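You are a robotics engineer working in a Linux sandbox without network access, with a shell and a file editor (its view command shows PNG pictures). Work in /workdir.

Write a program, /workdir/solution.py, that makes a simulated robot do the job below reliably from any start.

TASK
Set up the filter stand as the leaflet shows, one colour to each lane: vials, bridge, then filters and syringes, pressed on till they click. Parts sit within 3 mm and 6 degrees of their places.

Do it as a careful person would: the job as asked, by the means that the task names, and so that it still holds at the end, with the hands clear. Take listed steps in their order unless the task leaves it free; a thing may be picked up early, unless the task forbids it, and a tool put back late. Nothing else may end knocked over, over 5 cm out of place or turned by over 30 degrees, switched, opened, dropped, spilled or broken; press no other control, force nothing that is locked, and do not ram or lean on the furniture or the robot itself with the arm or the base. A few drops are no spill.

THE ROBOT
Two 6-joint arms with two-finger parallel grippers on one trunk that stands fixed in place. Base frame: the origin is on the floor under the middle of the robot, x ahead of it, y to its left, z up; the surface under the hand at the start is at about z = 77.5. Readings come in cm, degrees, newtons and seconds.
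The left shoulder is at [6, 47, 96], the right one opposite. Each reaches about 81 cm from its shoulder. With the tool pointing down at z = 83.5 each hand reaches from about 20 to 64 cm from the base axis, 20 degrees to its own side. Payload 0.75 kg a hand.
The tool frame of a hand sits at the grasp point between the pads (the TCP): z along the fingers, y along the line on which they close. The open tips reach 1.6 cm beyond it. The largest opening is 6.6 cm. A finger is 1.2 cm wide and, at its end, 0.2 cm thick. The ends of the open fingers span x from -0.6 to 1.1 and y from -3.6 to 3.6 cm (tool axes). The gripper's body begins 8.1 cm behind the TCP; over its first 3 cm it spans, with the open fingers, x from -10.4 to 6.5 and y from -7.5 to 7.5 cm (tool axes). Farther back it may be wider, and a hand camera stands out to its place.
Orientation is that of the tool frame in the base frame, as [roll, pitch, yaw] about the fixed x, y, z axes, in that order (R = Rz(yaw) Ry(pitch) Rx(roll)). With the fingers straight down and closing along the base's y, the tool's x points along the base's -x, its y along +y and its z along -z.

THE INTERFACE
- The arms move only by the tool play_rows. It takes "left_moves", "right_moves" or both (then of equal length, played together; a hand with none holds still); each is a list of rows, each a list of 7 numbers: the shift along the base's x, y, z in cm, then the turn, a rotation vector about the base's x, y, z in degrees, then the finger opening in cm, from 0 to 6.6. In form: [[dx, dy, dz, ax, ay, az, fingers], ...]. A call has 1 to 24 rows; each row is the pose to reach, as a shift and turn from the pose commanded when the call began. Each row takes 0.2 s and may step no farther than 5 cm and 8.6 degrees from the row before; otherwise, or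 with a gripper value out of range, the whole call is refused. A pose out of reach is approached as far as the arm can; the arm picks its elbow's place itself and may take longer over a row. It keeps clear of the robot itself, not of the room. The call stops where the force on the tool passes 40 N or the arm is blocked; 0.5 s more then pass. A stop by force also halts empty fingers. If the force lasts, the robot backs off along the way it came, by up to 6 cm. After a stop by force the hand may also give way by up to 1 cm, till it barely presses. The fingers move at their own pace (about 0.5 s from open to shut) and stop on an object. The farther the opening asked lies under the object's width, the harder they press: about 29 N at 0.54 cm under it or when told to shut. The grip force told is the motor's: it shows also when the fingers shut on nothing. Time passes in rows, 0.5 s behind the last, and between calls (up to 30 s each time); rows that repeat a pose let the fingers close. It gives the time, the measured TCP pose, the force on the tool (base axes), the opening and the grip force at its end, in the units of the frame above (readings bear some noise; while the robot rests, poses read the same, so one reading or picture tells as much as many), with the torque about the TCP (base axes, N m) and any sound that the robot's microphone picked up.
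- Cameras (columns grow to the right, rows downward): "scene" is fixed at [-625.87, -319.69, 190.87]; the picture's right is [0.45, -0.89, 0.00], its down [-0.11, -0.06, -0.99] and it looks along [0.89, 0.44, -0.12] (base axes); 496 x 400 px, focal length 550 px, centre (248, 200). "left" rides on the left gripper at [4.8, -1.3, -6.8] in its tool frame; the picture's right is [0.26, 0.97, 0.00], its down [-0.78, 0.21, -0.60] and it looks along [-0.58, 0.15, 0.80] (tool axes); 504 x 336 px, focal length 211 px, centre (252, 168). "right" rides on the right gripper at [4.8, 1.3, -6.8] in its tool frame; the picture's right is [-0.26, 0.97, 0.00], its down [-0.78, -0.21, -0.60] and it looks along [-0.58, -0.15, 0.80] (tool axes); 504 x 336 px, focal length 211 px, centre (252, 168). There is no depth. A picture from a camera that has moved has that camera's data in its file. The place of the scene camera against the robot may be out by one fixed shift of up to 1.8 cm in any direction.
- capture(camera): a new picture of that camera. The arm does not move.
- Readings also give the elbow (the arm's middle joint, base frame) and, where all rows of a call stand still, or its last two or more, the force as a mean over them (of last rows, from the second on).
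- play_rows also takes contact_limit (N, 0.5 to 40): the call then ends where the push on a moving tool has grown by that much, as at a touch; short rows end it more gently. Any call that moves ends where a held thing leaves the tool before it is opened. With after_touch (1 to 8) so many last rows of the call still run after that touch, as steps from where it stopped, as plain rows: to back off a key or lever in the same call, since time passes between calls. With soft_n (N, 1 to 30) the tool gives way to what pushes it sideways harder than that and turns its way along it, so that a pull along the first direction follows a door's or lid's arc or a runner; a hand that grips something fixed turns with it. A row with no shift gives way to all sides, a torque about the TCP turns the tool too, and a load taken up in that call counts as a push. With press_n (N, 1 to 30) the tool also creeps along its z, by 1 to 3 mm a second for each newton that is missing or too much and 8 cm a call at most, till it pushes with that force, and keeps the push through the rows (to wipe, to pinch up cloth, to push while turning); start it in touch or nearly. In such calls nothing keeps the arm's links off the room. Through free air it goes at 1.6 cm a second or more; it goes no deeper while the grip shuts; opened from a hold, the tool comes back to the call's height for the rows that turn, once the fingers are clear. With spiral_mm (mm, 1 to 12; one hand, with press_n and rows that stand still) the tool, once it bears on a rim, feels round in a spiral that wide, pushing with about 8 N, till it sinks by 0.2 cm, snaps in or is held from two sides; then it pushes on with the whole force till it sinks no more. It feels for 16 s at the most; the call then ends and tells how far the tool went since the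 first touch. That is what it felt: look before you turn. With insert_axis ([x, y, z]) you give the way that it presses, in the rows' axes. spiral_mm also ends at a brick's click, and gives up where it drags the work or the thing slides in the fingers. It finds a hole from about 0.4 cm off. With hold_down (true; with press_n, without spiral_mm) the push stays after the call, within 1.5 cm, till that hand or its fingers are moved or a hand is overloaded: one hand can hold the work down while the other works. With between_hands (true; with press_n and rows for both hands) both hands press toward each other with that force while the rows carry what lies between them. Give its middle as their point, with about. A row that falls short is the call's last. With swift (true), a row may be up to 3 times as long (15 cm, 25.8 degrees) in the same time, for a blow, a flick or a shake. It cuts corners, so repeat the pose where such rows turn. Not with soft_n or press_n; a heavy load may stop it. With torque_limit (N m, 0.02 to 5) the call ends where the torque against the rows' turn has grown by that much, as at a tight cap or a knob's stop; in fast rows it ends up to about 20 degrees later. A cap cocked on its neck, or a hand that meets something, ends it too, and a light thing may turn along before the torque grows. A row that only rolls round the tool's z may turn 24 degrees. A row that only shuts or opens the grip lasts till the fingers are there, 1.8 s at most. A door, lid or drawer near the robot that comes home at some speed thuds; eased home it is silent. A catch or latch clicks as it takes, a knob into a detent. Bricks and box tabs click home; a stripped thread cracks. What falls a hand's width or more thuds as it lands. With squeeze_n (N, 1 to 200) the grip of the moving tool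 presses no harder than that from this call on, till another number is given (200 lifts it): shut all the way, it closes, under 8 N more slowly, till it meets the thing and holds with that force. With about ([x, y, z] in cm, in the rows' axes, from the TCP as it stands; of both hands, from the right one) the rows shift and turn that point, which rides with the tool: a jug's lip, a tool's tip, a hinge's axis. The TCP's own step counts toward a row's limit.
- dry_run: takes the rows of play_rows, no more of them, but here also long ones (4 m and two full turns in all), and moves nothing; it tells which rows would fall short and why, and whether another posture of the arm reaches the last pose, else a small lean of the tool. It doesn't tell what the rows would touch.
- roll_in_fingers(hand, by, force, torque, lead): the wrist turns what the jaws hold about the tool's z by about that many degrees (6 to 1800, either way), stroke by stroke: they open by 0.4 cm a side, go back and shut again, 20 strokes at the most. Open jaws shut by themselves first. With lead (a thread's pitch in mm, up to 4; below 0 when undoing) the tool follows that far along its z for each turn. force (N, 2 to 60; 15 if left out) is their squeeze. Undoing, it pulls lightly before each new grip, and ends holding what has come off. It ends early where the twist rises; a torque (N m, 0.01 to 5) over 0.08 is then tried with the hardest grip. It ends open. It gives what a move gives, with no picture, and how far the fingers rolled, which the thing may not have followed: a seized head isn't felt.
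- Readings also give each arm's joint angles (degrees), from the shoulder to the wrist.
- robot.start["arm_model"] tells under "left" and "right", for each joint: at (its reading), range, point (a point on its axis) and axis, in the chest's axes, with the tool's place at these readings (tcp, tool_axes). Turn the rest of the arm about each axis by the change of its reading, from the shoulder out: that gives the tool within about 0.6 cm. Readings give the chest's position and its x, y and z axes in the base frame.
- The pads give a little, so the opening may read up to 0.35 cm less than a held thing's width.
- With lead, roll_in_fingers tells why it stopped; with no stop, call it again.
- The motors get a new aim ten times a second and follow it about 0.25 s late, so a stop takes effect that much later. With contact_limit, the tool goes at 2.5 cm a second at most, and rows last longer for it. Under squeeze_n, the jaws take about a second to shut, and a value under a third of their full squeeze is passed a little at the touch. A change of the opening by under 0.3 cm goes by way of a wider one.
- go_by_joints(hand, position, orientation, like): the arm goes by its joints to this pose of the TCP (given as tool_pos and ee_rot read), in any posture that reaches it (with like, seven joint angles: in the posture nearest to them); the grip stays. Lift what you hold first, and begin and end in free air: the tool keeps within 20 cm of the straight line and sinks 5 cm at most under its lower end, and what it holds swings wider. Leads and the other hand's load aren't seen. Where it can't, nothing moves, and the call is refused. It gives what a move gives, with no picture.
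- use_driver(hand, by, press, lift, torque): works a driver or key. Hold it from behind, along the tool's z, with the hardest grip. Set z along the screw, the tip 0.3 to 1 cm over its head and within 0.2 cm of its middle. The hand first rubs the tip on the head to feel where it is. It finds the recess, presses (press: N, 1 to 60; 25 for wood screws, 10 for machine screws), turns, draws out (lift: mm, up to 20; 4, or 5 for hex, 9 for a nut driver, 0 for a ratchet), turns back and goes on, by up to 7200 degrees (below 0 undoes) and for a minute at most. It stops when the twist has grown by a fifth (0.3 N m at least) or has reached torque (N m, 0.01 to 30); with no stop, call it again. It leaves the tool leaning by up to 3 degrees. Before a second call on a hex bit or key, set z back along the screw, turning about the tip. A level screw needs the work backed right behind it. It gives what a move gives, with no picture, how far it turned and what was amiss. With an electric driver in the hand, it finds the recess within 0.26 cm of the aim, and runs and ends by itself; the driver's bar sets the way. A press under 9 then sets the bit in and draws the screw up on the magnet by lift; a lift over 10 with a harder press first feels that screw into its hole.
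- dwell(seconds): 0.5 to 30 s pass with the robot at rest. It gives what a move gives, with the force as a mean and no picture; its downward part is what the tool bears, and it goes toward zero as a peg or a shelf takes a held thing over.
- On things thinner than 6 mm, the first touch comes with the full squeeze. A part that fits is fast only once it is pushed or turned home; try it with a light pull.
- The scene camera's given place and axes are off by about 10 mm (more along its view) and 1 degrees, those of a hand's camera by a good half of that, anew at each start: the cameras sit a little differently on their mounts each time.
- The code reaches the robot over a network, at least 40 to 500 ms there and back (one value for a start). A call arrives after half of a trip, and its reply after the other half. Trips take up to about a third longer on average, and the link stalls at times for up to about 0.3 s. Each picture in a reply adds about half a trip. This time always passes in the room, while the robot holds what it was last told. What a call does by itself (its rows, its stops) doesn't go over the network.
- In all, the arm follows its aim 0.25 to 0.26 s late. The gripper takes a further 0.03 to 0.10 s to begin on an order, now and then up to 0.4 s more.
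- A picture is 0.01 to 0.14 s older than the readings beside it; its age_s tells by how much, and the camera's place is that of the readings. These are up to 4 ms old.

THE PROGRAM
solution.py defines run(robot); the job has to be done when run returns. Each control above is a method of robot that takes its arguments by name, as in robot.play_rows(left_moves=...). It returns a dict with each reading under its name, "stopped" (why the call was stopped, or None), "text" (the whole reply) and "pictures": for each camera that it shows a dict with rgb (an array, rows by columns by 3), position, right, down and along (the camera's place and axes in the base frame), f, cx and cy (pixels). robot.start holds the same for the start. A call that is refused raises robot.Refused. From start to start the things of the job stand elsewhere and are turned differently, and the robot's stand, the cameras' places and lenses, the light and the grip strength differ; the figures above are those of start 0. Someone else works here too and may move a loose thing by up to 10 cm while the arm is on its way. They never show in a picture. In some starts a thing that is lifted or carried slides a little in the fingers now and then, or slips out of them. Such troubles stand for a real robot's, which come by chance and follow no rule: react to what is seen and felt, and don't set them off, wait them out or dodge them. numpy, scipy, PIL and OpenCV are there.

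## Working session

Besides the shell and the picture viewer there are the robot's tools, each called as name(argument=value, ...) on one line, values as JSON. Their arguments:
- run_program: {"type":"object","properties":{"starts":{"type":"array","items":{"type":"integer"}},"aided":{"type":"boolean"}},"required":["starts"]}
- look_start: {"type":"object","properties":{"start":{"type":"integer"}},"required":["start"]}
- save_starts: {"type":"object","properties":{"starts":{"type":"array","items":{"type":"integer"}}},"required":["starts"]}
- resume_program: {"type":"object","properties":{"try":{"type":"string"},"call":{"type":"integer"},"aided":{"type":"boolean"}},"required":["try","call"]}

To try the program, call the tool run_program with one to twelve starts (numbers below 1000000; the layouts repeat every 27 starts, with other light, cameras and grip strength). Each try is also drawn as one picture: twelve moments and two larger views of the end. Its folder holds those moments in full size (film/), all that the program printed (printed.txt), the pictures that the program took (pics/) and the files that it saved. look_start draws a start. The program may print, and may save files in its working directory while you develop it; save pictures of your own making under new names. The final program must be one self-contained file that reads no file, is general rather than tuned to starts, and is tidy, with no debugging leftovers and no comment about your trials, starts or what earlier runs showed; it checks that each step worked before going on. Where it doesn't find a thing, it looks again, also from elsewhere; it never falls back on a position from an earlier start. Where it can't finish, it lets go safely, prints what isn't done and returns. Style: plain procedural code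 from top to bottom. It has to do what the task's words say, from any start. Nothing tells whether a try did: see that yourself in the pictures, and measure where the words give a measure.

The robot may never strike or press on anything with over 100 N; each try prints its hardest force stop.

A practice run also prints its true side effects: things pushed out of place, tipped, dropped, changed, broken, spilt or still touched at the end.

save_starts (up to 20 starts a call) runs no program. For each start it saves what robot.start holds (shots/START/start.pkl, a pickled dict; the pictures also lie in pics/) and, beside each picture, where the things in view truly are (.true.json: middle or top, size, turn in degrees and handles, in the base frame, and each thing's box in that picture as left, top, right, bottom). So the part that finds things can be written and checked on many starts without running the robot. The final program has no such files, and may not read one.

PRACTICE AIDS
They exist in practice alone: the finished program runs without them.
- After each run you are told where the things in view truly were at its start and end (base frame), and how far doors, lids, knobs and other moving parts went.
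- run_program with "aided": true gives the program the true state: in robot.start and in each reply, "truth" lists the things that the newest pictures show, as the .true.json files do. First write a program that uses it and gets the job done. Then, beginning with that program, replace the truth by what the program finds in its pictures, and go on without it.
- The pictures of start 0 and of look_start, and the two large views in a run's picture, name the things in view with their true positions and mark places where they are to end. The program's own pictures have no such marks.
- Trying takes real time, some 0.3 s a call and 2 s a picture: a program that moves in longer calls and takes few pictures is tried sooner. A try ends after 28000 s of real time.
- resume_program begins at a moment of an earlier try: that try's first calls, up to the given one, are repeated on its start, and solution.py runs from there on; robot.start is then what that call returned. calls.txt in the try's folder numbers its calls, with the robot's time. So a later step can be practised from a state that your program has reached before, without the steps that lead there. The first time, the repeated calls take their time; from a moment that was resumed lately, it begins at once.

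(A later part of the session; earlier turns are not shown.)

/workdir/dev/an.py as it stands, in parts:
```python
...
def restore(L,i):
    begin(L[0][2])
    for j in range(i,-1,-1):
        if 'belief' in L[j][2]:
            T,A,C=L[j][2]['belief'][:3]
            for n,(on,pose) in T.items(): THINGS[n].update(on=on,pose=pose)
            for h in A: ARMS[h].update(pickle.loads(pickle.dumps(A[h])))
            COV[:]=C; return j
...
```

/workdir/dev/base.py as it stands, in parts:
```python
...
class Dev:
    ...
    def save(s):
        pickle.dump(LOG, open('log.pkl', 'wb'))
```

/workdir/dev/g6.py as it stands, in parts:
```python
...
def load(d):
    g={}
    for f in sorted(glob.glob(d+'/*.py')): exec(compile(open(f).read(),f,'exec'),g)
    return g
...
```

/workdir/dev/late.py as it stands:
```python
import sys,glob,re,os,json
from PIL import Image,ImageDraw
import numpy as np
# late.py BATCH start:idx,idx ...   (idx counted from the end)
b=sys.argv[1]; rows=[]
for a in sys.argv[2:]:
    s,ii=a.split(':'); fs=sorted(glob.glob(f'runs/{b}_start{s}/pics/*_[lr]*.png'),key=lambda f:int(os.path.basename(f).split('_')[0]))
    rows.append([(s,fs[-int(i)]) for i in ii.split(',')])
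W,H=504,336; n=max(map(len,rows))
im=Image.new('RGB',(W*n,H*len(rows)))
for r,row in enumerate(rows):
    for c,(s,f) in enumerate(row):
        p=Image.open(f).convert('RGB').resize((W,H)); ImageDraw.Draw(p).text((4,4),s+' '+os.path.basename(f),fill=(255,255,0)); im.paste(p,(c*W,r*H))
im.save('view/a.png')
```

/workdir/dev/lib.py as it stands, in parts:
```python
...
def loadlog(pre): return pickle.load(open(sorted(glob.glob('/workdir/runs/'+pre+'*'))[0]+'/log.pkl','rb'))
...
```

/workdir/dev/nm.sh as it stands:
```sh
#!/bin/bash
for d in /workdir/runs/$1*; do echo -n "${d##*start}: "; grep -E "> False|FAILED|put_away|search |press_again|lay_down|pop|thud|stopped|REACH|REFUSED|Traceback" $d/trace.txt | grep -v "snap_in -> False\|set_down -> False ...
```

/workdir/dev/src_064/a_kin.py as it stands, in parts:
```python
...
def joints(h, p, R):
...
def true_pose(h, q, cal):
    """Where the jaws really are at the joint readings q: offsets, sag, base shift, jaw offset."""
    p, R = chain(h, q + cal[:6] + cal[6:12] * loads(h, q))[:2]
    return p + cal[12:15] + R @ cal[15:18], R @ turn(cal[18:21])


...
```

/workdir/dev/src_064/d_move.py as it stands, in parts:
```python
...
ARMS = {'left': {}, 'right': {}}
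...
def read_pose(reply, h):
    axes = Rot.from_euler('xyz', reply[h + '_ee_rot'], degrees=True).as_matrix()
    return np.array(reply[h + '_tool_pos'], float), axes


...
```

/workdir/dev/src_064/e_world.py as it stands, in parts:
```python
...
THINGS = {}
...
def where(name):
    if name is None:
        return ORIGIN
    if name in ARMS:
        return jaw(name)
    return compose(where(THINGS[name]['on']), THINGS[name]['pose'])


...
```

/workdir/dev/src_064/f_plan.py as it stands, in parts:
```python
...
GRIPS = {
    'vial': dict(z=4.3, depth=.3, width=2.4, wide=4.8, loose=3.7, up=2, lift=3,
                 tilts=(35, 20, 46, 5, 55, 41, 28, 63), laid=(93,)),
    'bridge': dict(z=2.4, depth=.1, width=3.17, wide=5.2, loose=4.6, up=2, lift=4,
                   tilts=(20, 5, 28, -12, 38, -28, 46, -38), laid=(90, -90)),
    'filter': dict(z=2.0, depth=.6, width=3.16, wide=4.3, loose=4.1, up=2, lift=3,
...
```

View /workdir/view/a.png

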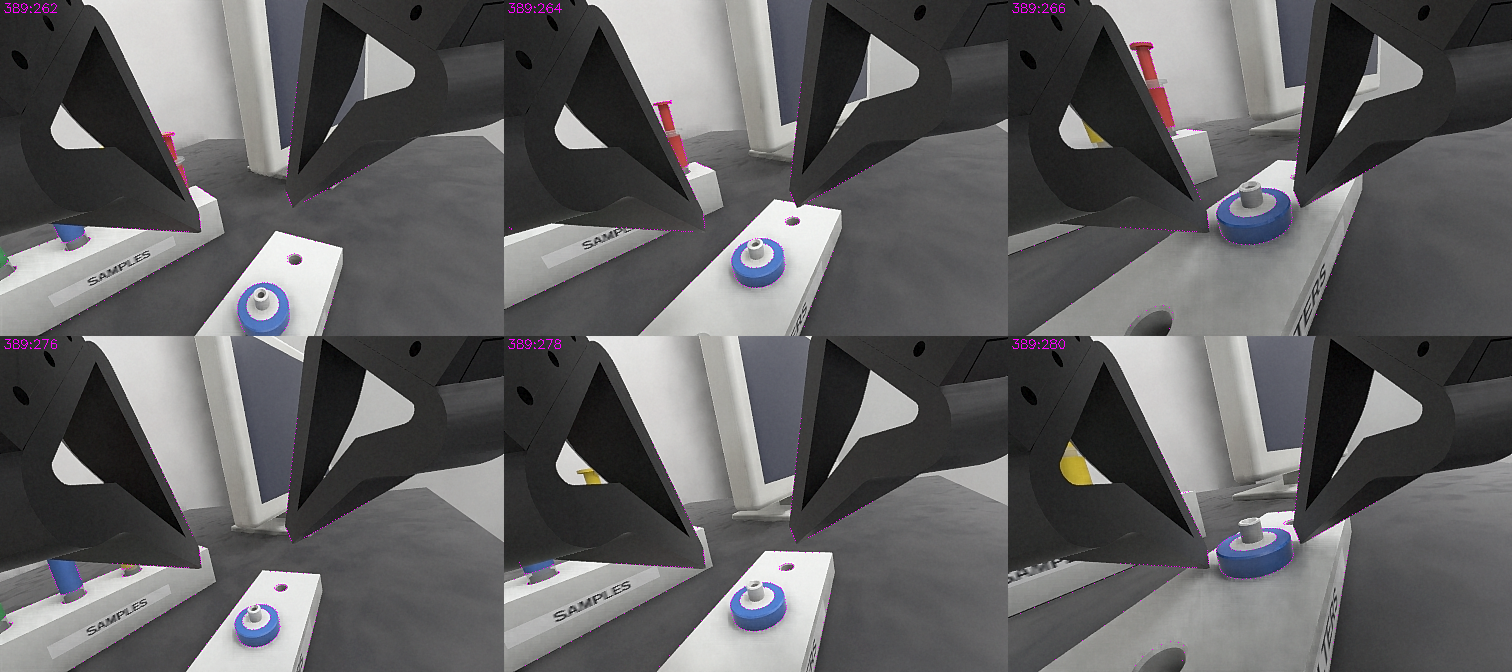

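```bash
cd /workdir && cat > /tmp/q.py <<'E'
exec(open('/workdir/dev/an.py').read().split("if __name__")[0])
L=loadlog('067_start389')
for i in range(264,286):
    n,kw,r=L[i]; restore(L,i)
    if n=='capture': print(i,'capture'); continue
    h='right'; q=joints(h,*read_pose(r,h)); p,R=true_pose(h,q,ARMS[h]['cal'])
    f=where('blue filter')[0]
    print(i,n,'jaw-filter',R.T@(p-f),(p-f),'tilt',np.degrees(np.arccos(-R[2,2])).round(1),'F',r['right_wrist_force'],r['right_opening'],r['right_finger_force'],r['stopped'])
print(L[271][2]['text'])
E
python3 /tmp/q.py; sed -n 1,75p src/f_plan.py | sed -n 72,75p; grep -n "GRIPS = " -A14 src/f_plan.py
```

```text
264 capture
265 play_rows jaw-filter [-1.49 -0.08 -2.41] [-0.19  0.08  2.82] tilt 35.5 F [-8.7, -3.8, 5.9] 4.29 0.0 None
266 capture
267 play_rows jaw-filter [-1.59  0.19 -2.49] [0.01 0.23 2.95] tilt 35.6 F [-3.7, -2.9, 0.6] 4.29 0.1 None
268 play_rows jaw-filter [-1.54  0.17 -2.32] [0.04 0.18 2.79] tilt 35.6 F [-3.2, -1.5, 6.4] 4.29 0.1 None
269 play_rows jaw-filter [-1.54  0.17 -2.31] [0.05 0.19 2.78] tilt 35.7 F [-5.9, -3.8, 8.8] 4.32 0.1 None
270 play_rows jaw-filter [-1.53  0.17 -2.3 ] [0.05 0.19 2.77] tilt 35.7 F [-3.1, -0.6, 10.5] 4.32 0.7 None
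271 play_rows jaw-filter [-1.59  0.17 -2.34] [0.06 0.18 2.83] tilt 35.9 F [-1.0, -1.8, -1.7] 4.42 5.0 stopped in row 2 (right hand): the force on the tool passed its limit at 40 N (the readings are from after the stop); the commanded pose is now the measured one
272 play_rows jaw-filter [-1.58  0.17 -2.35] [0.05 0.18 2.83] tilt 35.8 F [-1.3, -1.7, -0.5] 4.29 0.1 None
273 play_rows jaw-filter [-3.03  0.87 -8.31] [-1.24  2.17  8.53] tilt 35.8 F [0.3, -0.7, -6.9] 4.29 0.1 None
274 go_by_joints jaw-filter [-3.08  0.93 -8.4 ] [-1.22  2.21  8.64] tilt 35.8 F [-2.1, -2.0, -1.4] 4.29 0.1 None
275 play_rows jaw-filter [ -3.52   0.13 -11.48] [-3.33  4.37 10.68] tilt 44.3 F [-7.3, -8.1, 1.0] 4.29 0.1 None
276 capture
277 play_rows jaw-filter [-2.98 -0.05 -7.36] [-1.9   2.34  7.35] tilt 44.4 F [-0.9, 1.1, 4.5] 4.29 0.1 None
278 capture
279 play_rows jaw-filter [-1.72 -0.03 -2.2 ] [-0.23  0.22  2.78] tilt 44.5 F [-0.4, 3.2, 5.6] 4.29 0.3 None
280 capture
281 play_rows jaw-filter [-1.69 -0.06 -2.16] [-0.24  0.2   2.72] tilt 44.4 F [-3.7, -1.7, 7.5] 4.29 0.0 None
282 play_rows jaw-filter [-1.7  -0.05 -2.15] [-0.23  0.21  2.72] tilt 44.7 F [-7.8, -5.6, 8.3] 4.26 0.1 None
283 play_rows jaw-filter [-1.7  -0.03 -2.13] [-0.21  0.22  2.71] tilt 44.8 F [-9.1, -5.4, 10.7] 4.22 0.1 None
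284 play_rows jaw-filter [-1.73  0.01 -2.14] [-0.17  0.23  2.74] tilt 44.9 F [-2.2, 1.9, 5.2] 3.14 33.3 None
285 play_rows jaw-filter [-3.62  0.13 -4.2 ] [-0.12  0.37  5.53] tilt 44.5 F [-1.3, -0.8, -6.7] 3.14 32.6 None
time_s: 440.6
left_tool_pos: [21.37, 31.65, 107.91]
left_ee_rot: [177.4, 3.4, 141.6]
left_wrist_force: [0.4, -0.6, 0.0]
left_wrist_torque: [-0.02, 0.0, 0.0]
left_opening: 3.65
left_finger_force: 0.0
left_joint angles: [47.8, -28.7, 0.0, 113.6, -3.2, 92.2, 9.3]
left_elbow: [-0.21, 53.8, 125.2]
right_tool_pos: [46.29, -31.91, 81.5]
right_ee_rot: [179.8, 36.8, 136.8]
right_wrist_force: [-1.0, -1.8, -1.7]
right_wrist_torque: [0.13, -0.05, 0.1]
right_opening: 4.42
right_finger_force: 5.0
right_joint angles: [36.4, 27.5, 0.0, 110.7, -52.5, 47.7, 118.1]
right_elbow: [21.4, -35.7, 119.89]
right joints allow a turn about the tool's z of: [50.0, -290.0]
chest position: [-0.01, -0.0, 96.0]
chest axes: [[1.0, 0.0, 0.0], [0.0, 1.0, 0.0], [0.0, 0.0, 1.0]]
head pan, tilt: [6.2, 57.8]
stops so far: 1, the hardest at 40 N
stopped in row 2 (right hand): the force on the tool passed its limit at 40 N (the readings are from after the stop); the commanded pose is now the measured one
                            (abs(q[5]) - 140) / 15, (abs(q[3]) - 100) / 25])
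    return float(excess @ excess + (q[3] / 70) ** 2)


81:GRIPS = {
82-    'vial': dict(z=4.3, depth=.3, width=2.4, wide=4.8, loose=3.7, up=2, lift=3,
83-                 tilts=(35, 20, 46, 5, 55, 41, 28, 63), laid=(93,)),
84-    'bridge': dict(z=2.4, depth=.1, width=3.17, wide=5.2, loose=4.6, up=2, lift=4,
85-                   tilts=(20, 5, 28, -12, 38, -28, 46, -38), laid=(90, -90)),
86-    'filter': dict(z=2.0, depth=.6, width=3.16, wide=4.3, loose=4.1, up=2, lift=3,
87-                   tilts=(25, 36, 12, 45, 51, 57), laid=(35, 60, 141)),
88-    'syringe': dict(z=5.7, depth=.3, width=1.54, wide=3.6, loose=3.2, up=0, lift=5.5,
89-                    tilts=(50, 59, 42, 68, 79), laid=(87,)),
90-}
91-# Grips on a fallen thing: the cost of fitting it so (infinite if only for moving it), point, turn, depth, width, wide
92:FALLEN_GRIPS = {
93-    'vial': [(2, [0, 0, 3.9], EYE, .75, 2.5, 4.6), (np.inf, [0, 0, 1.6], EYE, .75, 2.6, 3.8),
94-             (np.inf, [0, 0, 2.9], turn([90, 0, 0]), .75, 5.5, 6.6)],
95-    'bridge': [(30, [x, 0, 3.57], rz(az), 1.0, .85, 2.8) for x in LANES[1:3] for az in (-90, 90)]
96-    + [(np.inf, [x, 0, .55], rz(az), .75, 2.55, 4.0) for x in (-11.3, 11.3) for az in (-90, 90)]
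97-    + [(np.inf, [x, 0, 2.2], turn([roll, 0, 0]), .8, 1.15, 3.0) for x in (0, -5, 5) for roll in (-90, 90)],
98-    'filter': [(2, [0, 0, 1.45], EYE, .8, 3.16, 4.3), (np.inf, [0, 0, 2.4], EYE, 1.2, .85, 2.2)],
99-    'syringe': [(2, [0, 0, 5.9], EYE, 1.0, 1.54, 3.4), (np.inf, [0, 0, 2.5], EYE, 1.0, 1.54, 2.7),
100-                (np.inf, [0, 0, 10.5], EYE, 1.1, .9, 2.2)],
101-}
102-WORST, DETOUR = 50.0, 9.0
103-MOST_FAILURES, MOST_BUMPS = 8, 4
104-FAILURES = []
105-
106-
```

```bash
cd /workdir && cat > /tmp/q2.py <<'E'
exec(open('/workdir/dev/an.py').read().split("if __name__")[0])
import collections
out=[]
for d in sorted(glob.glob('/workdir/runs/06[3457]_start*')):
    if not os.path.exists(d+'/log.pkl'): continue
    L=pickle.load(open(d+'/log.pkl','rb'))
    tr_=[l.split() for l in open(d+'/trace.txt')]
    takes=[(int(t[0]),t[2],' '.join(t[3:])) for t in tr_ if len(t)>3 and t[1]=='take' and t[2] in('left','right')]
    for i0,h,name in takes:
        name=name.split(' ->')[0]
        for i in range(i0+1,min(i0+40,len(L))):
            n,kw,r=L[i]
            if n=='play_rows' and h+'_moves' in kw and kw[h+'_moves'][-1][6]==0: break
        else: continue
        j=i-1
        while L[j][0]!='capture': j-=1
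        restore(L,i-1)
        if THINGS[name]['pose'] is None: continue
        zs=[];Fs=[]
        for k in [j-1]+list(range(j+1,i+1)):
            r=L[k][2]
            if L[k][0]=='capture': continue
            p,R=true_pose(h,joints(h,*read_pose(r,h)),ARMS[h]['cal']); zs.append(p[2]); Fs.append(r[h+'_wrist_force'][2])
        kind=THINGS[name]['kind']; g=GRIPS[kind]; tilt=np.degrees(np.arccos(-R[2,2]))
        goal=where(name)[0][2]+g['z']+g['depth']*np.cos(np.radians(tilt))
        out.append((d[-12:],i,h,name,kind,tilt,np.array(zs)-goal,np.array(Fs),R[2,1]))
    del L
pickle.dump(out,open('/tmp/grasps.pkl','wb'))
E
timeout 500 python3 /tmp/q2.py; python3 - <<'E'
import pickle,numpy as np
np.set_printoptions(precision=2,suppress=True,linewidth=200)
out=pickle.load(open('/tmp/grasps.pkl','rb'))
for kind in ('vial','bridge','filter','syringe'):
    o=[x for x in out if x[4]==kind]
    res=np.array([x[6][-2] for x in o]); F=np.array([x[7][-2] for x in o])
    print(kind,len(o),'res',np.percentile(res,[0,5,50,90,95,99,100]),'F',np.percentile(F,[0,5,50,90,95,99,100]))
for x in sorted([x for x in out if x[4]=='filter'],key=lambda x:-x[6][-2])[:30]: print(x[0],x[1],x[2],x[3],'%.0f'%x[5],'%.3f'%x[8],x[6],x[7])
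E
```

```text
vial 198 res [-0.32 -0.09  0.11  0.21  0.23  0.28  0.3 ] F [-2.8  -1.03  2.9   4.4   4.8   5.62  6.7 ]
bridge 56 res [-0.36 -0.23  0.06  0.16  0.17  0.21  0.22] F [-1.9   0.95  3.4   4.4   4.83  4.9   4.9 ]
filter 197 res [0.12 0.16 0.23 0.29 0.3  0.31 0.33] F [-1.3   2.5   6.1   9.64 10.5  12.52 13.3 ]
syringe 213 res [-5.27 -0.11  0.16  0.28  0.4   0.65  0.9 ] F [-6.   -1.88  3.1   4.38  4.64  5.    5.4 ]
063_start330 278 left yellow filter 45 0.002 [0.38 0.35 0.3  0.32 0.33 0.38] [ 3.9 -1.7  4.1  5.1  3.9 -0.8]
067_start390 307 right yellow filter 45 -0.002 [0.31 0.3  0.31 0.32 0.32 0.32 0.3 ] [ 6.5  3.9  1.3  9.   9.6 10.8  5.9]
065_start361 269 left yellow filter 36 -0.005 [0.46 1.07 0.88 0.46 0.31 0.3  0.31 0.33] [ 2.4 -0.2  0.  -0.4  5.3  8.2  4.6  1.3]
063_start337 274 right blue filter 45 -0.001 [0.31 0.32 0.33 0.33 0.32 0.32 0.31 0.33] [4.8 2.1 0.2 0.4 5.3 7.  7.8 3.6]
063_start340 253 right green filter 36 -0.003 [0.32 0.31 0.31 0.31 0.32] [4.3 5.2 7.5 9.  3.3]
064_start351 282 left yellow filter 36 -0.001 [0.56 0.32 0.32 0.31 0.8 ] [1.8 3.6 5.5 3.6 1.3]
064_start352 308 right red filter 45 -0.003 [0.32 0.32 0.32 0.3  0.3 ] [ 5.5  7.5  9.3 12.2  6.6]
064_start352 281 right yellow filter 36 -0.004 [0.34 0.33 0.3  0.3  0.3 ] [ 4.9  6.  10.  13.3  5.3]
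067_start390 247 right green filter 35 0.001 [0.31 0.3  0.3  0.3  0.3  0.31] [ 6.1  3.2  7.9  8.8 10.2  4.3]
067_start384 259 left yellow filter 45 0.002 [0.49 0.5  0.3  0.3  0.3 ] [2.2 3.6 5.  5.7 0.7]
063_start355 580 right blue filter 58 -0.009 [0.32 0.32 0.3  0.32] [5.8 1.  0.5 1.3]
067_start389 244 right green filter 36 -0.002 [0.38 0.31 0.3  0.3  0.32] [ 3.4  5.4  8.  10.5  3. ]
063_start338 276 right yellow filter 45 -0.004 [0.29 0.28] [5.3 0.4]
063_start337 237 right green filter 36 -0.001 [0.37 0.3  0.3  0.3  0.29 0.3 ] [3.5 2.2 6.1 6.8 7.6 2.6]
065_start362 270 right blue filter 36 0.001 [0.35 0.3  0.3  0.29 0.3 ] [ 3.8  5.1  7.4 10.   6.9]
063_start340 281 right blue filter 45 -0.002 [0.39 0.3  0.29 0.29 0.31] [4.6 6.1 8.2 9.3 3.6]
065_start382 210 right yellow filter 45 0.001 [0.3  0.27 0.31 0.3  0.3  0.29 0.29 0.29] [5.7 2.1 0.5 0.  5.1 9.  7.9 4.4]
065_start358 278 right blue filter 45 -0.000 [0.35 0.34 0.3  0.29 0.29 0.26] [ 3.7 -1.3  5.1  7.6  9.   4.3]
067_start388 254 left yellow filter 36 -0.003 [0.42 0.33 0.3  0.29 0.32] [3.  3.5 4.  6.1 1. ]
067_start391 285 right blue filter 45 0.000 [0.32 0.32 0.32 0.31 0.31 0.3  0.29 0.29 0.3 ] [ 5.2 -0.9  0.7  0.1  1.6  6.4  7.5  9.7  5.3]
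065_start382 268 right green filter 51 -0.003 [0.29 0.28] [ 4.8 -0.2]
067_start389 284 right blue filter 45 0.001 [0.3  0.29 0.29 0.28 0.31] [ 5.6  7.5  8.3 10.7  5.2]
063_start355 250 right green filter 51 -0.000 [0.28 0.28] [3.6 0.3]
063_start355 211 right yellow filter 45 0.004 [0.33 0.31 0.3  0.28 0.28 0.29] [ 4.9 -0.2  5.7  5.3  7.8  3.1]
067_start389 271 right blue filter 36 0.002 [0.29 0.46 0.3  0.29 0.28 0.34] [ 5.9  0.6  6.4  8.8 10.5 -1.7]
064_start353 266 right yellow filter 51 -0.002 [0.28 0.27] [4.2 1.2]
063_start355 250 right blue filter 51 -0.000 [0.28 0.28] [3.6 0.3]
063_start355 250 right blue filter 51 -0.000 [0.28 0.28] [3.6 0.3]
064_start351 255 left blue filter 36 -0.001 [0.56 0.29 0.29 0.28 0.29] [3.5 3.4 5.1 6.1 0.8]
063_start337 208 right yellow filter 36 0.000 [0.45 0.37 0.29 0.28 0.28 0.29] [ 4.7 -0.1  5.5  7.7 10.2  4.7]
```

run_program(starts=[392,393,394,395,396,397,398,399,400,401,402,403])

```text
start 392: the program ran to its end; ended at 708 s after 418 calls; force stops 0; side effects: none; picture: runs/068_start392/film.png
truly, at the start (base frame, cm): filter stand middle [56.0, -0.2, 82.5], turned -82.0 degrees; port bridge middle [34.2, -3.1, 79.3], turned -110.0 degrees; collecting vial middle [40.0, 17.1, 80.3], turned -27.0 degrees; collecting vial middle [39.6, 34.7, 80.3], turned 49.0 degrees; collecting vial middle [46.2, 18.6, 80.3], turned 80.0 degrees; disc filter middle [35.9, -21.7, 79.9], turned -107.0 degrees; sample syringe middle [56.3, -21.8, 84.4], turned -97.0 degrees; monitor middle [54.4, -66.6, 95.5], turned -102.0 degrees; vial tray middle [55.1, 25.2, 78.1], turned -91.0 degrees; filter block middle [33.7, -29.2, 78.5], turned -107.0 degrees
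truly, at the end (base frame, cm): filter stand middle [56.0, -0.2, 82.5], turned -82.0 degrees; port bridge middle [55.9, -0.3, 86.4], turned -82.0 degrees; collecting vial middle [54.8, 7.2, 81.0], turned -177.0 degrees; collecting vial middle [55.6, 2.3, 81.0], turned 131.0 degrees; collecting vial middle [56.4, -2.7, 81.0], turned -174.0 degrees; collecting vial middle [57.1, -7.6, 81.0], turned 27.0 degrees; disc filter middle [54.8, 7.1, 88.9], turned -8.0 degrees; sample syringe middle [54.8, 7.1, 95.7], turned -46.0 degrees; disc filter middle [55.6, 2.2, 88.9], turned -151.0 degrees; sample syringe middle [55.6, 2.2, 95.7], turned -46.0 degrees; disc filter middle [56.3, -2.7, 88.9], turned -160.0 degrees; sample syringe middle [56.3, -2.7, 95.7], turned -38.0 degrees; disc filter middle [57.0, -7.7, 88.9], turned -8.0 degrees; sample syringe middle [57.0, -7.7, 95.7], turned -5.0 degrees; filter block middle [33.7, -29.2, 78.5], turned -106.0 degrees; syringe block middle [55.5, -29.5, 79.9], turned -97.0 degrees
The filter stand is set up.
calls 419 cpu 55 heard ['snap', 'snap', 'snap', 'snap', 'snap', 'snap', 'snap', 'snap']

start 393: the program ran to its end; ended at 661 s after 431 calls; force stops 0; side effects: none; picture: runs/068_start393/film.png
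truly, at the start (base frame, cm): filter stand middle [57.1, -2.7, 82.5], turned 70.0 degrees; port bridge middle [40.0, 3.0, 79.3], turned 77.0 degrees; collecting vial middle [54.1, 16.3, 80.3], turned 119.0 degrees; collecting vial middle [32.3, 26.0, 80.3], turned -14.0 degrees; collecting vial middle [31.2, 33.0, 80.3], turned 81.0 degrees; collecting vial middle [31.3, 14.1, 80.3], turned -179.0 degrees; disc filter middle [42.8, -27.6, 79.9], turned -95.0 degrees; sample syringe middle [60.1, -38.7, 84.4], turned -84.0 degrees; disc filter middle [41.8, -38.0, 79.9], turned -95.0 degrees; sample syringe middle [59.6, -33.5, 84.4], turned -84.0 degrees; disc filter middle [43.3, -22.4, 79.9], turned -95.0 degrees; disc filter middle [42.3, -32.8, 79.9], turned -95.0 degrees; filter block middle [42.5, -30.2, 78.5], turned -95.0 degrees; monitor middle [54.4, -66.6, 95.5], turned -102.0 degrees; syringe block middle [59.3, -30.9, 79.9], turned -84.0 degrees; vial tray middle [49.0, 27.0, 78.1], turned -90.0 degrees
truly, at the end (base frame, cm): filter stand middle [57.1, -2.7, 82.5], turned 70.0 degrees; port bridge middle [57.1, -2.8, 86.4], turned 70.0 degrees; collecting vial middle [54.5, -9.8, 81.0], turned 121.0 degrees; collecting vial middle [56.2, -5.1, 81.0], turned -108.0 degrees; collecting vial middle [58.0, -0.3, 81.0], turned -165.0 degrees; collecting vial middle [59.7, 4.3, 81.0], turned 127.0 degrees; disc filter middle [54.5, -9.8, 88.9], turned 170.0 degrees; sample syringe middle [54.5, -9.8, 95.7], turned 30.0 degrees; disc filter middle [56.2, -5.1, 88.9], turned 3.0 degrees; sample syringe middle [56.2, -5.1, 95.7], turned 7.0 degrees; disc filter middle [57.9, -0.4, 88.9], turned 11.0 degrees; sample syringe middle [57.9, -0.4, 95.7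], turned -49.0 degrees; disc filter middle [59.6, 4.3, 88.9], turned -13.0 degrees; sample syringe middle [59.6, 4.3, 95.7], turned -38.0 degrees; filter block middle [42.4, -30.3, 78.5], turned -95.0 degrees; vial tray middle [49.0, 27.0, 78.1], turned -90.0 degrees
The filter stand is set up.
calls 432 cpu 63 heard ['snap', 'snap', 'snap', 'snap', 'snap', 'snap', 'snap', 'snap, pop', 'snap']

start 394: the program ran to its end; ended at 796 s after 396 calls; force stops 0; side effects: none; picture: runs/068_start394/film.png
truly, at the start (base frame, cm): filter stand middle [54.6, -0.9, 82.5], turned 100.0 degrees; port bridge middle [42.6, -3.8, 79.3], turned 97.0 degrees; collecting vial middle [32.1, 16.6, 80.3], turned 29.0 degrees; collecting vial middle [57.0, 19.2, 80.7], turned 27.0 degrees; disc filter middle [49.2, -31.5, 79.9], turned -108.0 degrees; sample syringe middle [68.4, -36.7, 84.4], turned -77.0 degrees; disc filter middle [46.0, -41.4, 79.9], turned -108.0 degrees; sample syringe middle [67.2, -31.7, 84.4], turned -77.0 degrees; disc filter middle [50.8, -26.5, 79.9], turned -108.0 degrees; sample syringe middle [64.8, -21.5, 84.4], turned -77.0 degrees; disc filter middle [47.6, -36.4, 79.9], turned -108.0 degrees; sample syringe middle [66.0, -26.6, 84.4], turned -77.0 degrees; filter block middle [48.4, -34.0, 78.5], turned -108.0 degrees; syringe block middle [66.6, -29.1, 79.9], turned -77.0 degrees; vial tray middle [54.3, 23.9, 78.1], turned -89.0 degrees
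truly, at the end (base frame, cm): filter stand middle [54.6, -0.9, 82.5], turned 100.0 degrees; port bridge middle [54.6, -1.0, 86.4], turned 100.0 degrees; collecting vial middle [55.9, -8.3, 81.0], turned -138.0 degrees; collecting vial middle [55.1, -3.5, 81.0], turned 47.0 degrees; collecting vial middle [54.2, 1.5, 81.0], turned 172.0 degrees; collecting vial middle [53.4, 6.4, 81.0], turned -21.0 degrees; disc filter middle [55.9, -8.4, 88.9], turned -12.0 degrees; sample syringe middle [55.9, -8.4, 95.7], turned 11.0 degrees; disc filter middle [55.0, -3.4, 88.9], turned 45.0 degrees; sample syringe middle [55.0, -3.4, 95.7], turned 3.0 degrees; disc filter middle [54.2, 1.5, 88.9], turned 4.0 degrees; sample syringe middle [54.2, 1.5, 95.7], turned -12.0 degrees; disc filter middle [53.3, 6.4, 88.9], turned 3.0 degrees; sample syringe middle [53.3, 6.4, 95.7], turned -45.0 degrees; filter block middle [48.4, -34.0, 78.5], turned -108.0 degrees
The filter stand is set up.
calls 397 cpu 49 heard ['snap', 'snap', 'snap', 'snap', 'snap', 'snap', 'snap', 'snap']

start 395: the program ran to its end; ended at 749 s after 433 calls; force stops 0; side effects: none; picture: runs/068_start395/film.png
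truly, at the start (base frame, cm): filter stand middle [49.9, 22.7, 82.5], turned 93.0 degrees; port bridge middle [35.7, 23.3, 79.3], turned -81.0 degrees; collecting vial middle [27.7, 36.4, 80.3], turned -50.0 degrees; collecting vial middle [62.9, 16.7, 80.3], turned 13.0 degrees; collecting vial middle [39.9, 42.7, 80.3], turned -43.0 degrees; collecting vial middle [48.0, 54.6, 80.7], turned -86.0 degrees; disc filter middle [36.7, -6.1, 79.9], turned -83.0 degrees; sample syringe middle [58.1, -14.0, 84.4], turned -61.0 degrees; disc filter middle [37.9, -16.5, 79.9], turned -83.0 degrees; sample syringe middle [55.6, -9.5, 84.4], turned -61.0 degrees; disc filter middle [36.0, -1.0, 79.9], turned -83.0 degrees; sample syringe middle [50.4, -0.4, 84.4], turned -61.0 degrees; disc filter middle [37.3, -11.3, 79.9], turned -83.0 degrees; sample syringe middle [53.0, -4.9, 84.4], turned -61.0 degrees; filter block middle [37.0, -8.7, 78.5], turned -83.0 degrees; syringe block middle [54.3, -7.2, 79.9], turned -61.0 degrees
truly, at the end (base frame, cm): filter stand middle [49.8, 22.7, 82.5], turned 93.0 degrees; port bridge middle [49.8, 22.7, 86.4], turned 93.0 degrees; collecting vial middle [50.0, 20.1, 81.0], turned -90.0 degrees; collecting vial middle [49.7, 25.1, 81.0], turned -49.0 degrees; collecting vial middle [49.4, 30.1, 81.0], turned -117.0 degrees; disc filter middle [50.3, 15.2, 88.9], turned -81.0 degrees; sample syringe middle [50.3, 15.2, 95.7], turned 13.0 degrees; disc filter middle [50.0, 20.2, 88.9], turned 28.0 degrees; sample syringe middle [50.0, 20.2, 95.7], turned 29.0 degrees; disc filter middle [49.7, 25.2, 88.9], turned 14.0 degrees; sample syringe middle [49.7, 25.2, 95.7], turned 5.0 degrees; disc filter middle [49.4, 30.2, 88.9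], turned 38.0 degrees; sample syringe middle [49.4, 30.2, 95.7], turned -137.0 degrees; monitor middle [49.4, -41.6, 95.5], turned -102.0 degrees; filter block middle [37.0, -8.7, 78.5], turned -83.0 degrees
The filter stand is set up.
calls 434 cpu 45 heard ['snap', 'snap', 'snap', 'snap', 'snap', 'snap', 'snap', 'snap']

start 396: the program ran to its end; ended at 810 s after 436 calls; force stops 0; side effects: none; picture: runs/068_start396/film.png
truly, at the start (base frame, cm): filter stand middle [43.9, 25.8, 82.5], turned -85.0 degrees; port bridge middle [31.9, 40.4, 79.3], turned -90.0 degrees; collecting vial middle [57.4, 22.6, 80.3], turned -86.0 degrees; collecting vial middle [55.8, 31.2, 80.3], turned 34.0 degrees; collecting vial middle [32.0, 19.5, 80.3], turned -45.0 degrees; collecting vial middle [61.2, 33.5, 80.3], turned -75.0 degrees; disc filter middle [33.4, -5.3, 79.9], turned -73.0 degrees; sample syringe middle [53.2, -11.8, 84.4], turned -70.0 degrees; disc filter middle [36.4, -15.3, 79.9], turned -73.0 degrees; sample syringe middle [51.3, -6.9, 84.4], turned -70.0 degrees; disc filter middle [31.8, -0.3, 79.9], turned -73.0 degrees; sample syringe middle [47.7, 2.8, 84.4], turned -70.0 degrees; disc filter middle [34.9, -10.3, 79.9], turned -73.0 degrees; sample syringe middle [49.5, -2.0, 84.4], turned -70.0 degrees; filter block middle [34.1, -7.8, 78.5], turned -73.0 degrees; syringe block middle [50.4, -4.5, 79.9], turned -70.0 degrees
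truly, at the end (base frame, cm): filter stand middle [43.9, 25.9, 82.5], turned -85.0 degrees; port bridge middle [43.9, 25.9, 86.4], turned -85.0 degrees; collecting vial middle [44.1, 23.4, 81.0], turned 98.0 degrees; collecting vial middle [44.6, 18.4, 81.0], turned -180.0 degrees; disc filter middle [43.2, 33.3, 88.9], turned -50.0 degrees; sample syringe middle [43.2, 33.3, 95.7], turned -150.0 degrees; disc filter middle [43.6, 28.4, 88.9], turned 46.0 degrees; sample syringe middle [43.6, 28.4, 95.7], turned -175.0 degrees; disc filter middle [44.1, 23.4, 88.9], turned 127.0 degrees; sample syringe middle [44.1, 23.4, 95.7], turned 2.0 degrees; disc filter middle [44.6, 18.4, 88.9], turned -74.0 degrees; sample syringe middle [44.6, 18.4, 95.7], turned -6.0 degrees; monitor middle [49.4, -41.6, 95.5], turned -102.0 degrees; filter block middle [34.1, -7.7, 78.5], turned -73.0 degrees; vial tray middle [44.0, 52.0, 78.1], turned -90.0 degrees
The filter stand is set up.
calls 437 cpu 44 heard ['snap', 'snap', 'snap', 'snap', 'snap, pop', 'snap', 'snap, pop', 'snap', 'snap', 'snap']

start 397: the program ran to its end; ended at 797 s after 412 calls; force stops 0; side effects: none; picture: runs/068_start397/film.png
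truly, at the start (base frame, cm): filter stand middle [52.4, -5.6, 82.5], turned 97.0 degrees; port bridge middle [40.2, -3.9, 79.3], turned 78.0 degrees; collecting vial middle [65.0, 1.7, 80.3], turned -98.0 degrees; collecting vial middle [35.3, 12.3, 80.3], turned -163.0 degrees; collecting vial middle [37.3, 18.2, 80.3], turned 40.0 degrees; collecting vial middle [61.0, 13.3, 80.3], turned -93.0 degrees; disc filter middle [42.1, -36.2, 79.9], turned -97.0 degrees; sample syringe middle [54.5, -43.7, 84.4], turned -121.0 degrees; disc filter middle [40.8, -46.5, 79.9], turned -97.0 degrees; sample syringe middle [57.2, -39.2, 84.4], turned -121.0 degrees; disc filter middle [42.8, -31.0, 79.9], turned -97.0 degrees; sample syringe middle [62.5, -30.3, 84.4], turned -121.0 degrees; disc filter middle [41.4, -41.3, 79.9], turned -97.0 degrees; sample syringe middle [59.8, -34.8, 84.4], turned -121.0 degrees; filter block middle [41.8, -38.8, 78.5], turned -97.0 degrees; syringe block middle [58.5, -37.0, 79.9], turned -121.0 degrees
truly, at the end (base frame, cm): filter stand middle [52.4, -5.6, 82.5], turned 97.0 degrees; port bridge middle [52.4, -5.6, 86.4], turned 97.0 degrees; collecting vial middle [53.3, -13.1, 81.0], turned -165.0 degrees; collecting vial middle [52.7, -8.0, 81.0], turned 147.0 degrees; collecting vial middle [52.1, -3.0, 81.0], turned -106.0 degrees; collecting vial middle [51.5, 1.9, 81.0], turned -127.0 degrees; disc filter middle [53.3, -13.0, 88.9], turned 172.0 degrees; sample syringe middle [53.3, -13.0, 95.7], turned 29.0 degrees; disc filter middle [52.7, -8.1, 88.9], turned 92.0 degrees; sample syringe middle [52.7, -8.1, 95.7], turned -4.0 degrees; disc filter middle [52.1, -3.1, 88.9], turned -164.0 degrees; sample syringe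 middle [52.1, -3.1, 95.7], turned -20.0 degrees; disc filter middle [51.5, 1.8, 88.9], turned 11.0 degrees; sample syringe middle [51.5, 1.8, 95.7], turned -76.0 degrees; filter block middle [41.7, -38.8, 78.5], turned -97.0 degrees
The filter stand is set up.
calls 413 cpu 86 heard ['snap', 'snap', 'snap', 'snap', 'snap', 'snap', 'snap', 'snap']

start 398: the program ran to its end; ended at 661 s after 397 calls; force stops 0; side effects: none; picture: runs/068_start398/film.png
truly, at the start (base frame, cm): filter stand middle [41.9, -5.3, 82.5], turned -98.0 degrees; port bridge middle [28.0, 1.3, 79.3], turned -78.0 degrees; collecting vial middle [58.6, -9.5, 80.3], turned -83.0 degrees; collecting vial middle [47.3, 20.0, 80.7], turned -138.0 degrees; collecting vial middle [56.1, 18.4, 80.3], turned 70.0 degrees; collecting vial middle [31.9, 23.9, 80.3], turned -66.0 degrees; disc filter middle [30.5, -37.6, 79.9], turned -114.0 degrees; sample syringe middle [54.9, -46.6, 84.4], turned -63.0 degrees; disc filter middle [26.3, -47.1, 79.9], turned -114.0 degrees; sample syringe middle [52.6, -41.9, 84.4], turned -63.0 degrees; disc filter middle [32.5, -32.8, 79.9], turned -114.0 degrees; sample syringe middle [47.8, -32.7, 84.4], turned -63.0 degrees; disc filter middle [28.4, -42.3, 79.9], turned -114.0 degrees; sample syringe middle [50.2, -37.3, 84.4], turned -63.0 degrees; vial tray middle [44.0, 17.0, 78.1], turned -90.0 degrees; filter block middle [29.4, -39.9, 78.5], turned -114.0 degrees
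truly, at the end (base frame, cm): filter stand middle [41.9, -5.3, 82.5], turned -98.0 degrees; port bridge middle [41.9, -5.4, 86.4], turned -98.0 degrees; collecting vial middle [42.3, -2.8, 81.0], turned -177.0 degrees; collecting vial middle [41.6, -7.7, 81.0], turned -47.0 degrees; collecting vial middle [40.9, -12.8, 81.0], turned 152.0 degrees; disc filter middle [42.9, 2.1, 88.9], turned 25.0 degrees; disc filter middle [42.3, -2.9, 88.9], turned -150.0 degrees; sample syringe middle [42.3, -2.9, 95.7], turned 9.0 degrees; disc filter middle [41.6, -7.8, 88.9], turned 10.0 degrees; sample syringe middle [41.6, -7.8, 95.7], turned 158.0 degrees; disc filter middle [40.9, -12.8, 88.9], turned -12.0 degrees; sample syringe middle [40.9, -12.8, 95.7], turned 172.0 degrees; filter block middle [29.3, -40.0, 78.5], turned -114.0 degrees; syringe block middle [51.4, -39.6, 79.9], turned -63.0 degrees
The filter stand is set up.
calls 398 cpu 44 heard ['snap', 'snap', 'snap', 'snap', 'snap', 'snap', 'snap, pop', 'snap', 'snap']

start 399: the program ran to its end; ended at 660 s after 425 calls; force stops 0; side effects: none; picture: runs/068_start399/film.png
truly, at the start (base frame, cm): filter stand middle [47.2, 24.2, 82.5], turned -86.0 degrees; port bridge middle [31.4, 23.0, 79.3], turned -120.0 degrees; collecting vial middle [26.0, 46.2, 80.3], turned -73.0 degrees; collecting vial middle [65.5, 23.2, 80.3], turned 125.0 degrees; collecting vial middle [31.8, 38.8, 80.3], turned -92.0 degrees; collecting vial middle [45.1, 53.6, 80.7], turned -100.0 degrees; disc filter middle [37.8, -2.5, 79.9], turned -97.0 degrees; disc filter middle [36.6, -12.9, 79.9], turned -97.0 degrees; disc filter middle [38.4, 2.6, 79.9], turned -97.0 degrees; disc filter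 middle [37.2, -7.7, 79.9], turned -97.0 degrees; monitor middle [49.4, -41.6, 95.5], turned -102.0 degrees; filter block middle [37.5, -5.1, 78.5], turned -97.0 degrees; syringe block middle [50.2, -4.4, 79.9], turned -83.0 degrees
truly, at the end (base frame, cm): filter stand middle [47.2, 24.2, 82.5], turned -86.0 degrees; port bridge middle [47.2, 24.1, 86.4], turned -86.0 degrees; collecting vial middle [46.7, 31.6, 81.0], turned 147.0 degrees; collecting vial middle [47.1, 26.6, 81.0], turned -17.0 degrees; collecting vial middle [47.4, 21.7, 81.0], turned -25.0 degrees; collecting vial middle [47.7, 16.7, 81.0], turned -30.0 degrees; disc filter middle [46.7, 31.6, 88.9], turned -55.0 degrees; sample syringe middle [46.7, 31.6, 95.7], turned -167.0 degrees; disc filter middle [47.0, 26.6, 88.9], turned -163.0 degrees; sample syringe middle [47.0, 26.6, 95.7], turned 170.0 degrees; disc filter middle [47.4, 21.6, 88.9], turned -82.0 degrees; sample syringe middle [47.4, 21.6, 95.7], turned 160.0 degrees; disc filter middle [47.7, 16.6, 88.9], turned -83.0 degrees; sample syringe middle [47.7, 16.6, 95.7], turned -14.0 degrees; monitor middle [49.4, -41.6, 95.5], turned -102.0 degrees; filter block middle [37.5, -5.1, 78.5], turned -97.0 degrees
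The filter stand is set up.
calls 426 cpu 47 heard ['snap', 'snap', 'snap', 'snap', 'snap, pop', 'snap', 'snap', 'snap, pop', 'snap', 'snap, pop', 'snap']

start 400: the program ran to its end; ended at 650 s after 415 calls; force stops 0; side effects: none; picture: runs/068_start400/film.png
truly, at the start (base frame, cm): filter stand middle [51.5, -2.0, 82.5], turned 164.0 degrees; port bridge middle [30.9, 5.3, 79.3], turned -88.0 degrees; collecting vial middle [58.6, 19.3, 80.3], turned 16.0 degrees; collecting vial middle [31.8, 22.7, 80.3], turned 97.0 degrees; collecting vial middle [51.9, 26.2, 80.7], turned 12.0 degrees; disc filter middle [40.0, -25.1, 79.9], turned -108.0 degrees; sample syringe middle [56.1, -33.9, 84.4], turned -87.0 degrees; disc filter middle [36.8, -35.0, 79.9], turned -108.0 degrees; sample syringe middle [55.8, -28.7, 84.4], turned -87.0 degrees; disc filter middle [41.6, -20.1, 79.9], turned -108.0 degrees; sample syringe middle [55.3, -18.4, 84.4], turned -87.0 degrees; disc filter middle [38.4, -30.0, 79.9], turned -108.0 degrees; sample syringe middle [55.5, -23.6, 84.4], turned -87.0 degrees; filter block middle [39.2, -27.5, 78.5], turned -108.0 degrees; vial tray middle [46.5, 26.2, 78.1], turned -97.0 degrees; syringe block middle [55.7, -26.1, 79.9], turned -87.0 degrees
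truly, at the end (base frame, cm): filter stand middle [51.4, -2.0, 82.5], turned 164.0 degrees; port bridge middle [51.5, -2.0, 86.4], turned 164.0 degrees; collecting vial middle [58.6, -4.0, 81.0], turned 55.0 degrees; collecting vial middle [53.9, -2.6, 81.0], turned -152.0 degrees; collecting vial middle [49.1, -1.3, 81.0], turned 52.0 degrees; disc filter middle [58.7, -4.1, 88.9], turned 3.0 degrees; sample syringe middle [58.7, -4.1, 95.7], turned 8.0 degrees; disc filter middle [53.9, -2.7, 88.9], turned -13.0 degrees; sample syringe middle [53.9, -2.7, 95.7], turned 32.0 degrees; disc filter middle [49.1, -1.3, 88.9], turned -12.0 degrees; sample syringe middle [49.1, -1.3, 95.7], turned -31.0 degrees; disc filter middle [44.3, 0.1, 88.9], turned 2.0 degrees; filter block middle [39.2, -27.6, 78.5], turned -108.0 degrees; syringe block middle [55.6, -26.1, 79.9], turned -87.0 degrees
The filter stand is set up.
calls 416 cpu 47 heard ['snap', 'snap', 'snap', 'snap', 'snap, pop', 'snap', 'snap', 'snap', 'snap']

start 401: the program ran to its end; ended at 658 s after 419 calls; force stops 0; side effects: none; picture: runs/068_start401/film.png
truly, at the start (base frame, cm): filter stand middle [47.8, -1.9, 82.5], turned -93.0 degrees; port bridge middle [31.7, -2.7, 79.3], turned -90.0 degrees; collecting vial middle [56.5, 5.5, 80.3], turned 93.0 degrees; collecting vial middle [24.8, 10.5, 80.3], turned 43.0 degrees; collecting vial middle [31.3, 23.9, 80.3], turned 116.0 degrees; collecting vial middle [26.1, 33.5, 80.3], turned -126.0 degrees; disc filter middle [29.2, -32.5, 79.9], turned -73.0 degrees; sample syringe middle [55.1, -41.2, 84.4], turned -61.0 degrees; disc filter middle [32.2, -42.5, 79.9], turned -73.0 degrees; sample syringe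 middle [52.6, -36.6, 84.4], turned -61.0 degrees; disc filter middle [27.7, -27.5, 79.9], turned -73.0 degrees; sample syringe middle [47.5, -27.6, 84.4], turned -61.0 degrees; disc filter middle [30.7, -37.5, 79.9], turned -73.0 degrees; sample syringe middle [50.0, -32.1, 84.4], turned -61.0 degrees; filter block middle [29.9, -35.0, 78.5], turned -73.0 degrees; vial tray middle [44.0, 22.0, 78.1], turned -90.0 degrees
truly, at the end (base frame, cm): filter stand middle [47.8, -1.9, 82.5], turned -93.0 degrees; port bridge middle [47.8, -1.9, 86.4], turned -93.0 degrees; collecting vial middle [48.2, 5.6, 81.0], turned 20.0 degrees; collecting vial middle [47.9, 0.6, 81.0], turned 25.0 degrees; collecting vial middle [47.7, -4.4, 81.0], turned -6.0 degrees; collecting vial middle [47.3, -9.3, 81.0], turned -75.0 degrees; sample syringe middle [48.2, 5.6, 95.7], turned 36.0 degrees; disc filter middle [47.9, 0.6, 88.9], turned 85.0 degrees; sample syringe middle [47.9, 0.6, 95.7], turned 33.0 degrees; disc filter middle [47.6, -4.4, 88.9], turned -171.0 degrees; sample syringe middle [47.6, -4.4, 95.7], turned 34.0 degrees; disc filter middle [47.3, -9.4, 88.9], turned 69.0 degrees; sample syringe middle [47.3, -9.4, 95.7], turned 97.0 degrees; filter block middle [29.9, -35.0, 78.5], turned -74.0 degrees; vial tray middle [44.0, 22.0, 78.1], turned -90.0 degrees; syringe block middle [51.3, -34.4, 79.9], turned -61.0 degrees
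The filter stand is set up.
calls 420 cpu 50 heard ['snap', 'snap', 'snap', 'snap', 'snap', 'snap, pop', 'snap', 'snap', 'snap']

start 402: the program ran to its end; ended at 785 s after 459 calls; force stops 0; side effects: none; picture: runs/068_start402/film.png
truly, at the start (base frame, cm): filter stand middle [58.9, 21.8, 82.5], turned 87.0 degrees; port bridge middle [41.4, 20.1, 79.3], turned 92.0 degrees; collecting vial middle [30.9, 45.0, 80.3], turned 35.0 degrees; collecting vial middle [33.5, 28.9, 80.3], turned -86.0 degrees; collecting vial middle [61.8, 56.7, 80.3], turned 62.0 degrees; disc filter middle [46.3, -8.3, 79.9], turned -117.0 degrees; sample syringe middle [63.2, -19.2, 84.4], turned -72.0 degrees; disc filter middle [41.6, -17.6, 79.9], turned -117.0 degrees; sample syringe middle [61.5, -14.3, 84.4], turned -72.0 degrees; disc filter middle [48.6, -3.7, 79.9], turned -117.0 degrees; sample syringe middle [58.3, -4.4, 84.4], turned -72.0 degrees; disc filter middle [44.0, -13.0, 79.9], turned -117.0 degrees; sample syringe middle [59.9, -9.3, 84.4], turned -72.0 degrees; filter block middle [45.1, -10.6, 78.5], turned -117.0 degrees; syringe block middle [60.7, -11.8, 79.9], turned -72.0 degrees; monitor middle [54.4, -46.6, 95.5], turned -102.0 degrees
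truly, at the end (base frame, cm): filter stand middle [58.9, 21.8, 82.5], turned 87.0 degrees; port bridge middle [58.9, 21.8, 86.4], turned 87.0 degrees; collecting vial middle [59.0, 24.3, 81.0], turned 26.0 degrees; collecting vial middle [59.2, 29.3, 81.0], turned 120.0 degrees; disc filter middle [58.6, 14.3, 88.9], turned -81.0 degrees; sample syringe middle [58.6, 14.3, 95.7], turned 4.0 degrees; disc filter middle [58.8, 19.3, 88.9], turned -129.0 degrees; sample syringe middle [58.8, 19.3, 95.7], turned 3.0 degrees; disc filter middle [59.0, 24.3, 88.9], turned -41.0 degrees; sample syringe middle [59.0, 24.3, 95.7], turned 4.0 degrees; disc filter middle [59.3, 29.3, 88.9], turned -170.0 degrees; sample syringe middle [59.3, 29.3, 95.7], turned -124.0 degrees; monitor middle [54.4, -46.6, 95.5], turned -102.0 degrees; filter block middle [45.1, -10.6, 78.5], turned -117.0 degrees; vial tray middle [49.0, 47.0, 78.1], turned -90.0 degrees
The filter stand is set up.
calls 460 cpu 51 heard ['snap', 'snap', 'snap', 'snap', 'snap', 'snap', 'snap', 'snap']

start 403: the program ran to its end; ended at 903 s after 451 calls; force stops 0; side effects: none; picture: runs/068_start403/film.png
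truly, at the start (base frame, cm): filter stand middle [53.5, 10.7, 82.5], turned 114.0 degrees; port bridge middle [36.1, 9.0, 79.3], turned 88.0 degrees; collecting vial middle [41.3, 48.8, 80.3], turned -43.0 degrees; collecting vial middle [43.6, 38.6, 80.7], turned 66.0 degrees; collecting vial middle [29.3, 26.5, 80.3], turned 51.0 degrees; collecting vial middle [47.2, 33.5, 80.7], turned 65.0 degrees; disc filter middle [34.1, -17.6, 79.9], turned -80.0 degrees; sample syringe middle [64.0, -27.2, 84.4], turned -75.0 degrees; disc filter middle [35.8, -27.8, 79.9], turned -80.0 degrees; sample syringe middle [62.6, -22.2, 84.4], turned -75.0 degrees; disc filter middle [33.2, -12.5, 79.9], turned -80.0 degrees; sample syringe middle [59.9, -12.2, 84.4], turned -75.0 degrees; disc filter middle [34.9, -22.7, 79.9], turned -80.0 degrees; sample syringe middle [61.3, -17.2, 84.4], turned -75.0 degrees; filter block middle [34.5, -20.2, 78.5], turned -80.0 degrees; syringe block middle [61.9, -19.7, 79.9], turned -75.0 degrees
truly, at the end (base frame, cm): filter stand middle [53.5, 10.8, 82.5], turned 114.0 degrees; port bridge middle [53.4, 10.7, 86.4], turned 114.0 degrees; collecting vial middle [56.5, 3.9, 81.0], turned 28.0 degrees; collecting vial middle [54.5, 8.5, 81.0], turned 97.0 degrees; disc filter middle [56.5, 3.8, 88.9], turned -58.0 degrees; sample syringe middle [56.5, 3.8, 95.7], turned -5.0 degrees; disc filter middle [54.4, 8.4, 88.9], turned -127.0 degrees; sample syringe middle [54.4, 8.4, 95.7], turned -21.0 degrees; disc filter middle [52.4, 13.0, 88.9], turned -72.0 degrees; sample syringe middle [52.4, 13.0, 95.7], turned 4.0 degrees; disc filter middle [50.4, 17.5, 88.9], turned 94.0 degrees; sample syringe middle [50.4, 17.5, 95.7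], turned -151.0 degrees; filter block middle [34.4, -20.0, 78.5], turned -80.0 degrees; vial tray middle [46.9, 35.5, 78.1], turned -69.0 degrees; monitor middle [54.4, -56.6, 95.5], turned -102.0 degrees
The filter stand is set up.
calls 452 cpu 112 heard ['snap', 'snap', 'snap', 'snap', 'snap', 'snap', 'snap', 'snap']
```

```bash
cd /workdir; dev/nm.sh 068; python3 - <<'E'
from PIL import Image
import glob,os
im=Image.new('RGB',(1280,800))
for k,s in enumerate((398,400)):
    f=Image.open(f'runs/068_start{s}/film.png').convert('RGB'); im.paste(f.crop((0,600,1280,1000)),(0,400*k))
im.save('view/b.png')
E
python3 dev/late.py 068 398:1,2,5 400:1,2,5
```

```text
392: 
393: 417  snap, pop |420 press_again red filter|
394: 
395: 313 lower left blue syringe 1.27 -> False|370 travel FAILED right [ 55.41 -13.22 91.86]|370 travel FAILED right [53.1 -9.66 91.86]|370 travel FAILED right [ 51.85 -15.53 91.86]|370 search red syringe|377 search -> True|377 take -> False|
396: 158 take -> False|160 take -> False|327  snap, pop |330 press_again green filter|364  snap, pop |367 press_again blue filter|
397: 178 search stand|182 search -> True|
398: 354  snap, pop |357 press_again yellow filter|
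399: 295  snap, pop |298 press_again green filter|363  snap, pop |366 press_again yellow filter|407  snap, pop |410 press_again red filter|
400: 312  snap, pop |315 press_again green filter|
401: 345  snap, pop |348 press_again blue filter|
402: 
403: 
```

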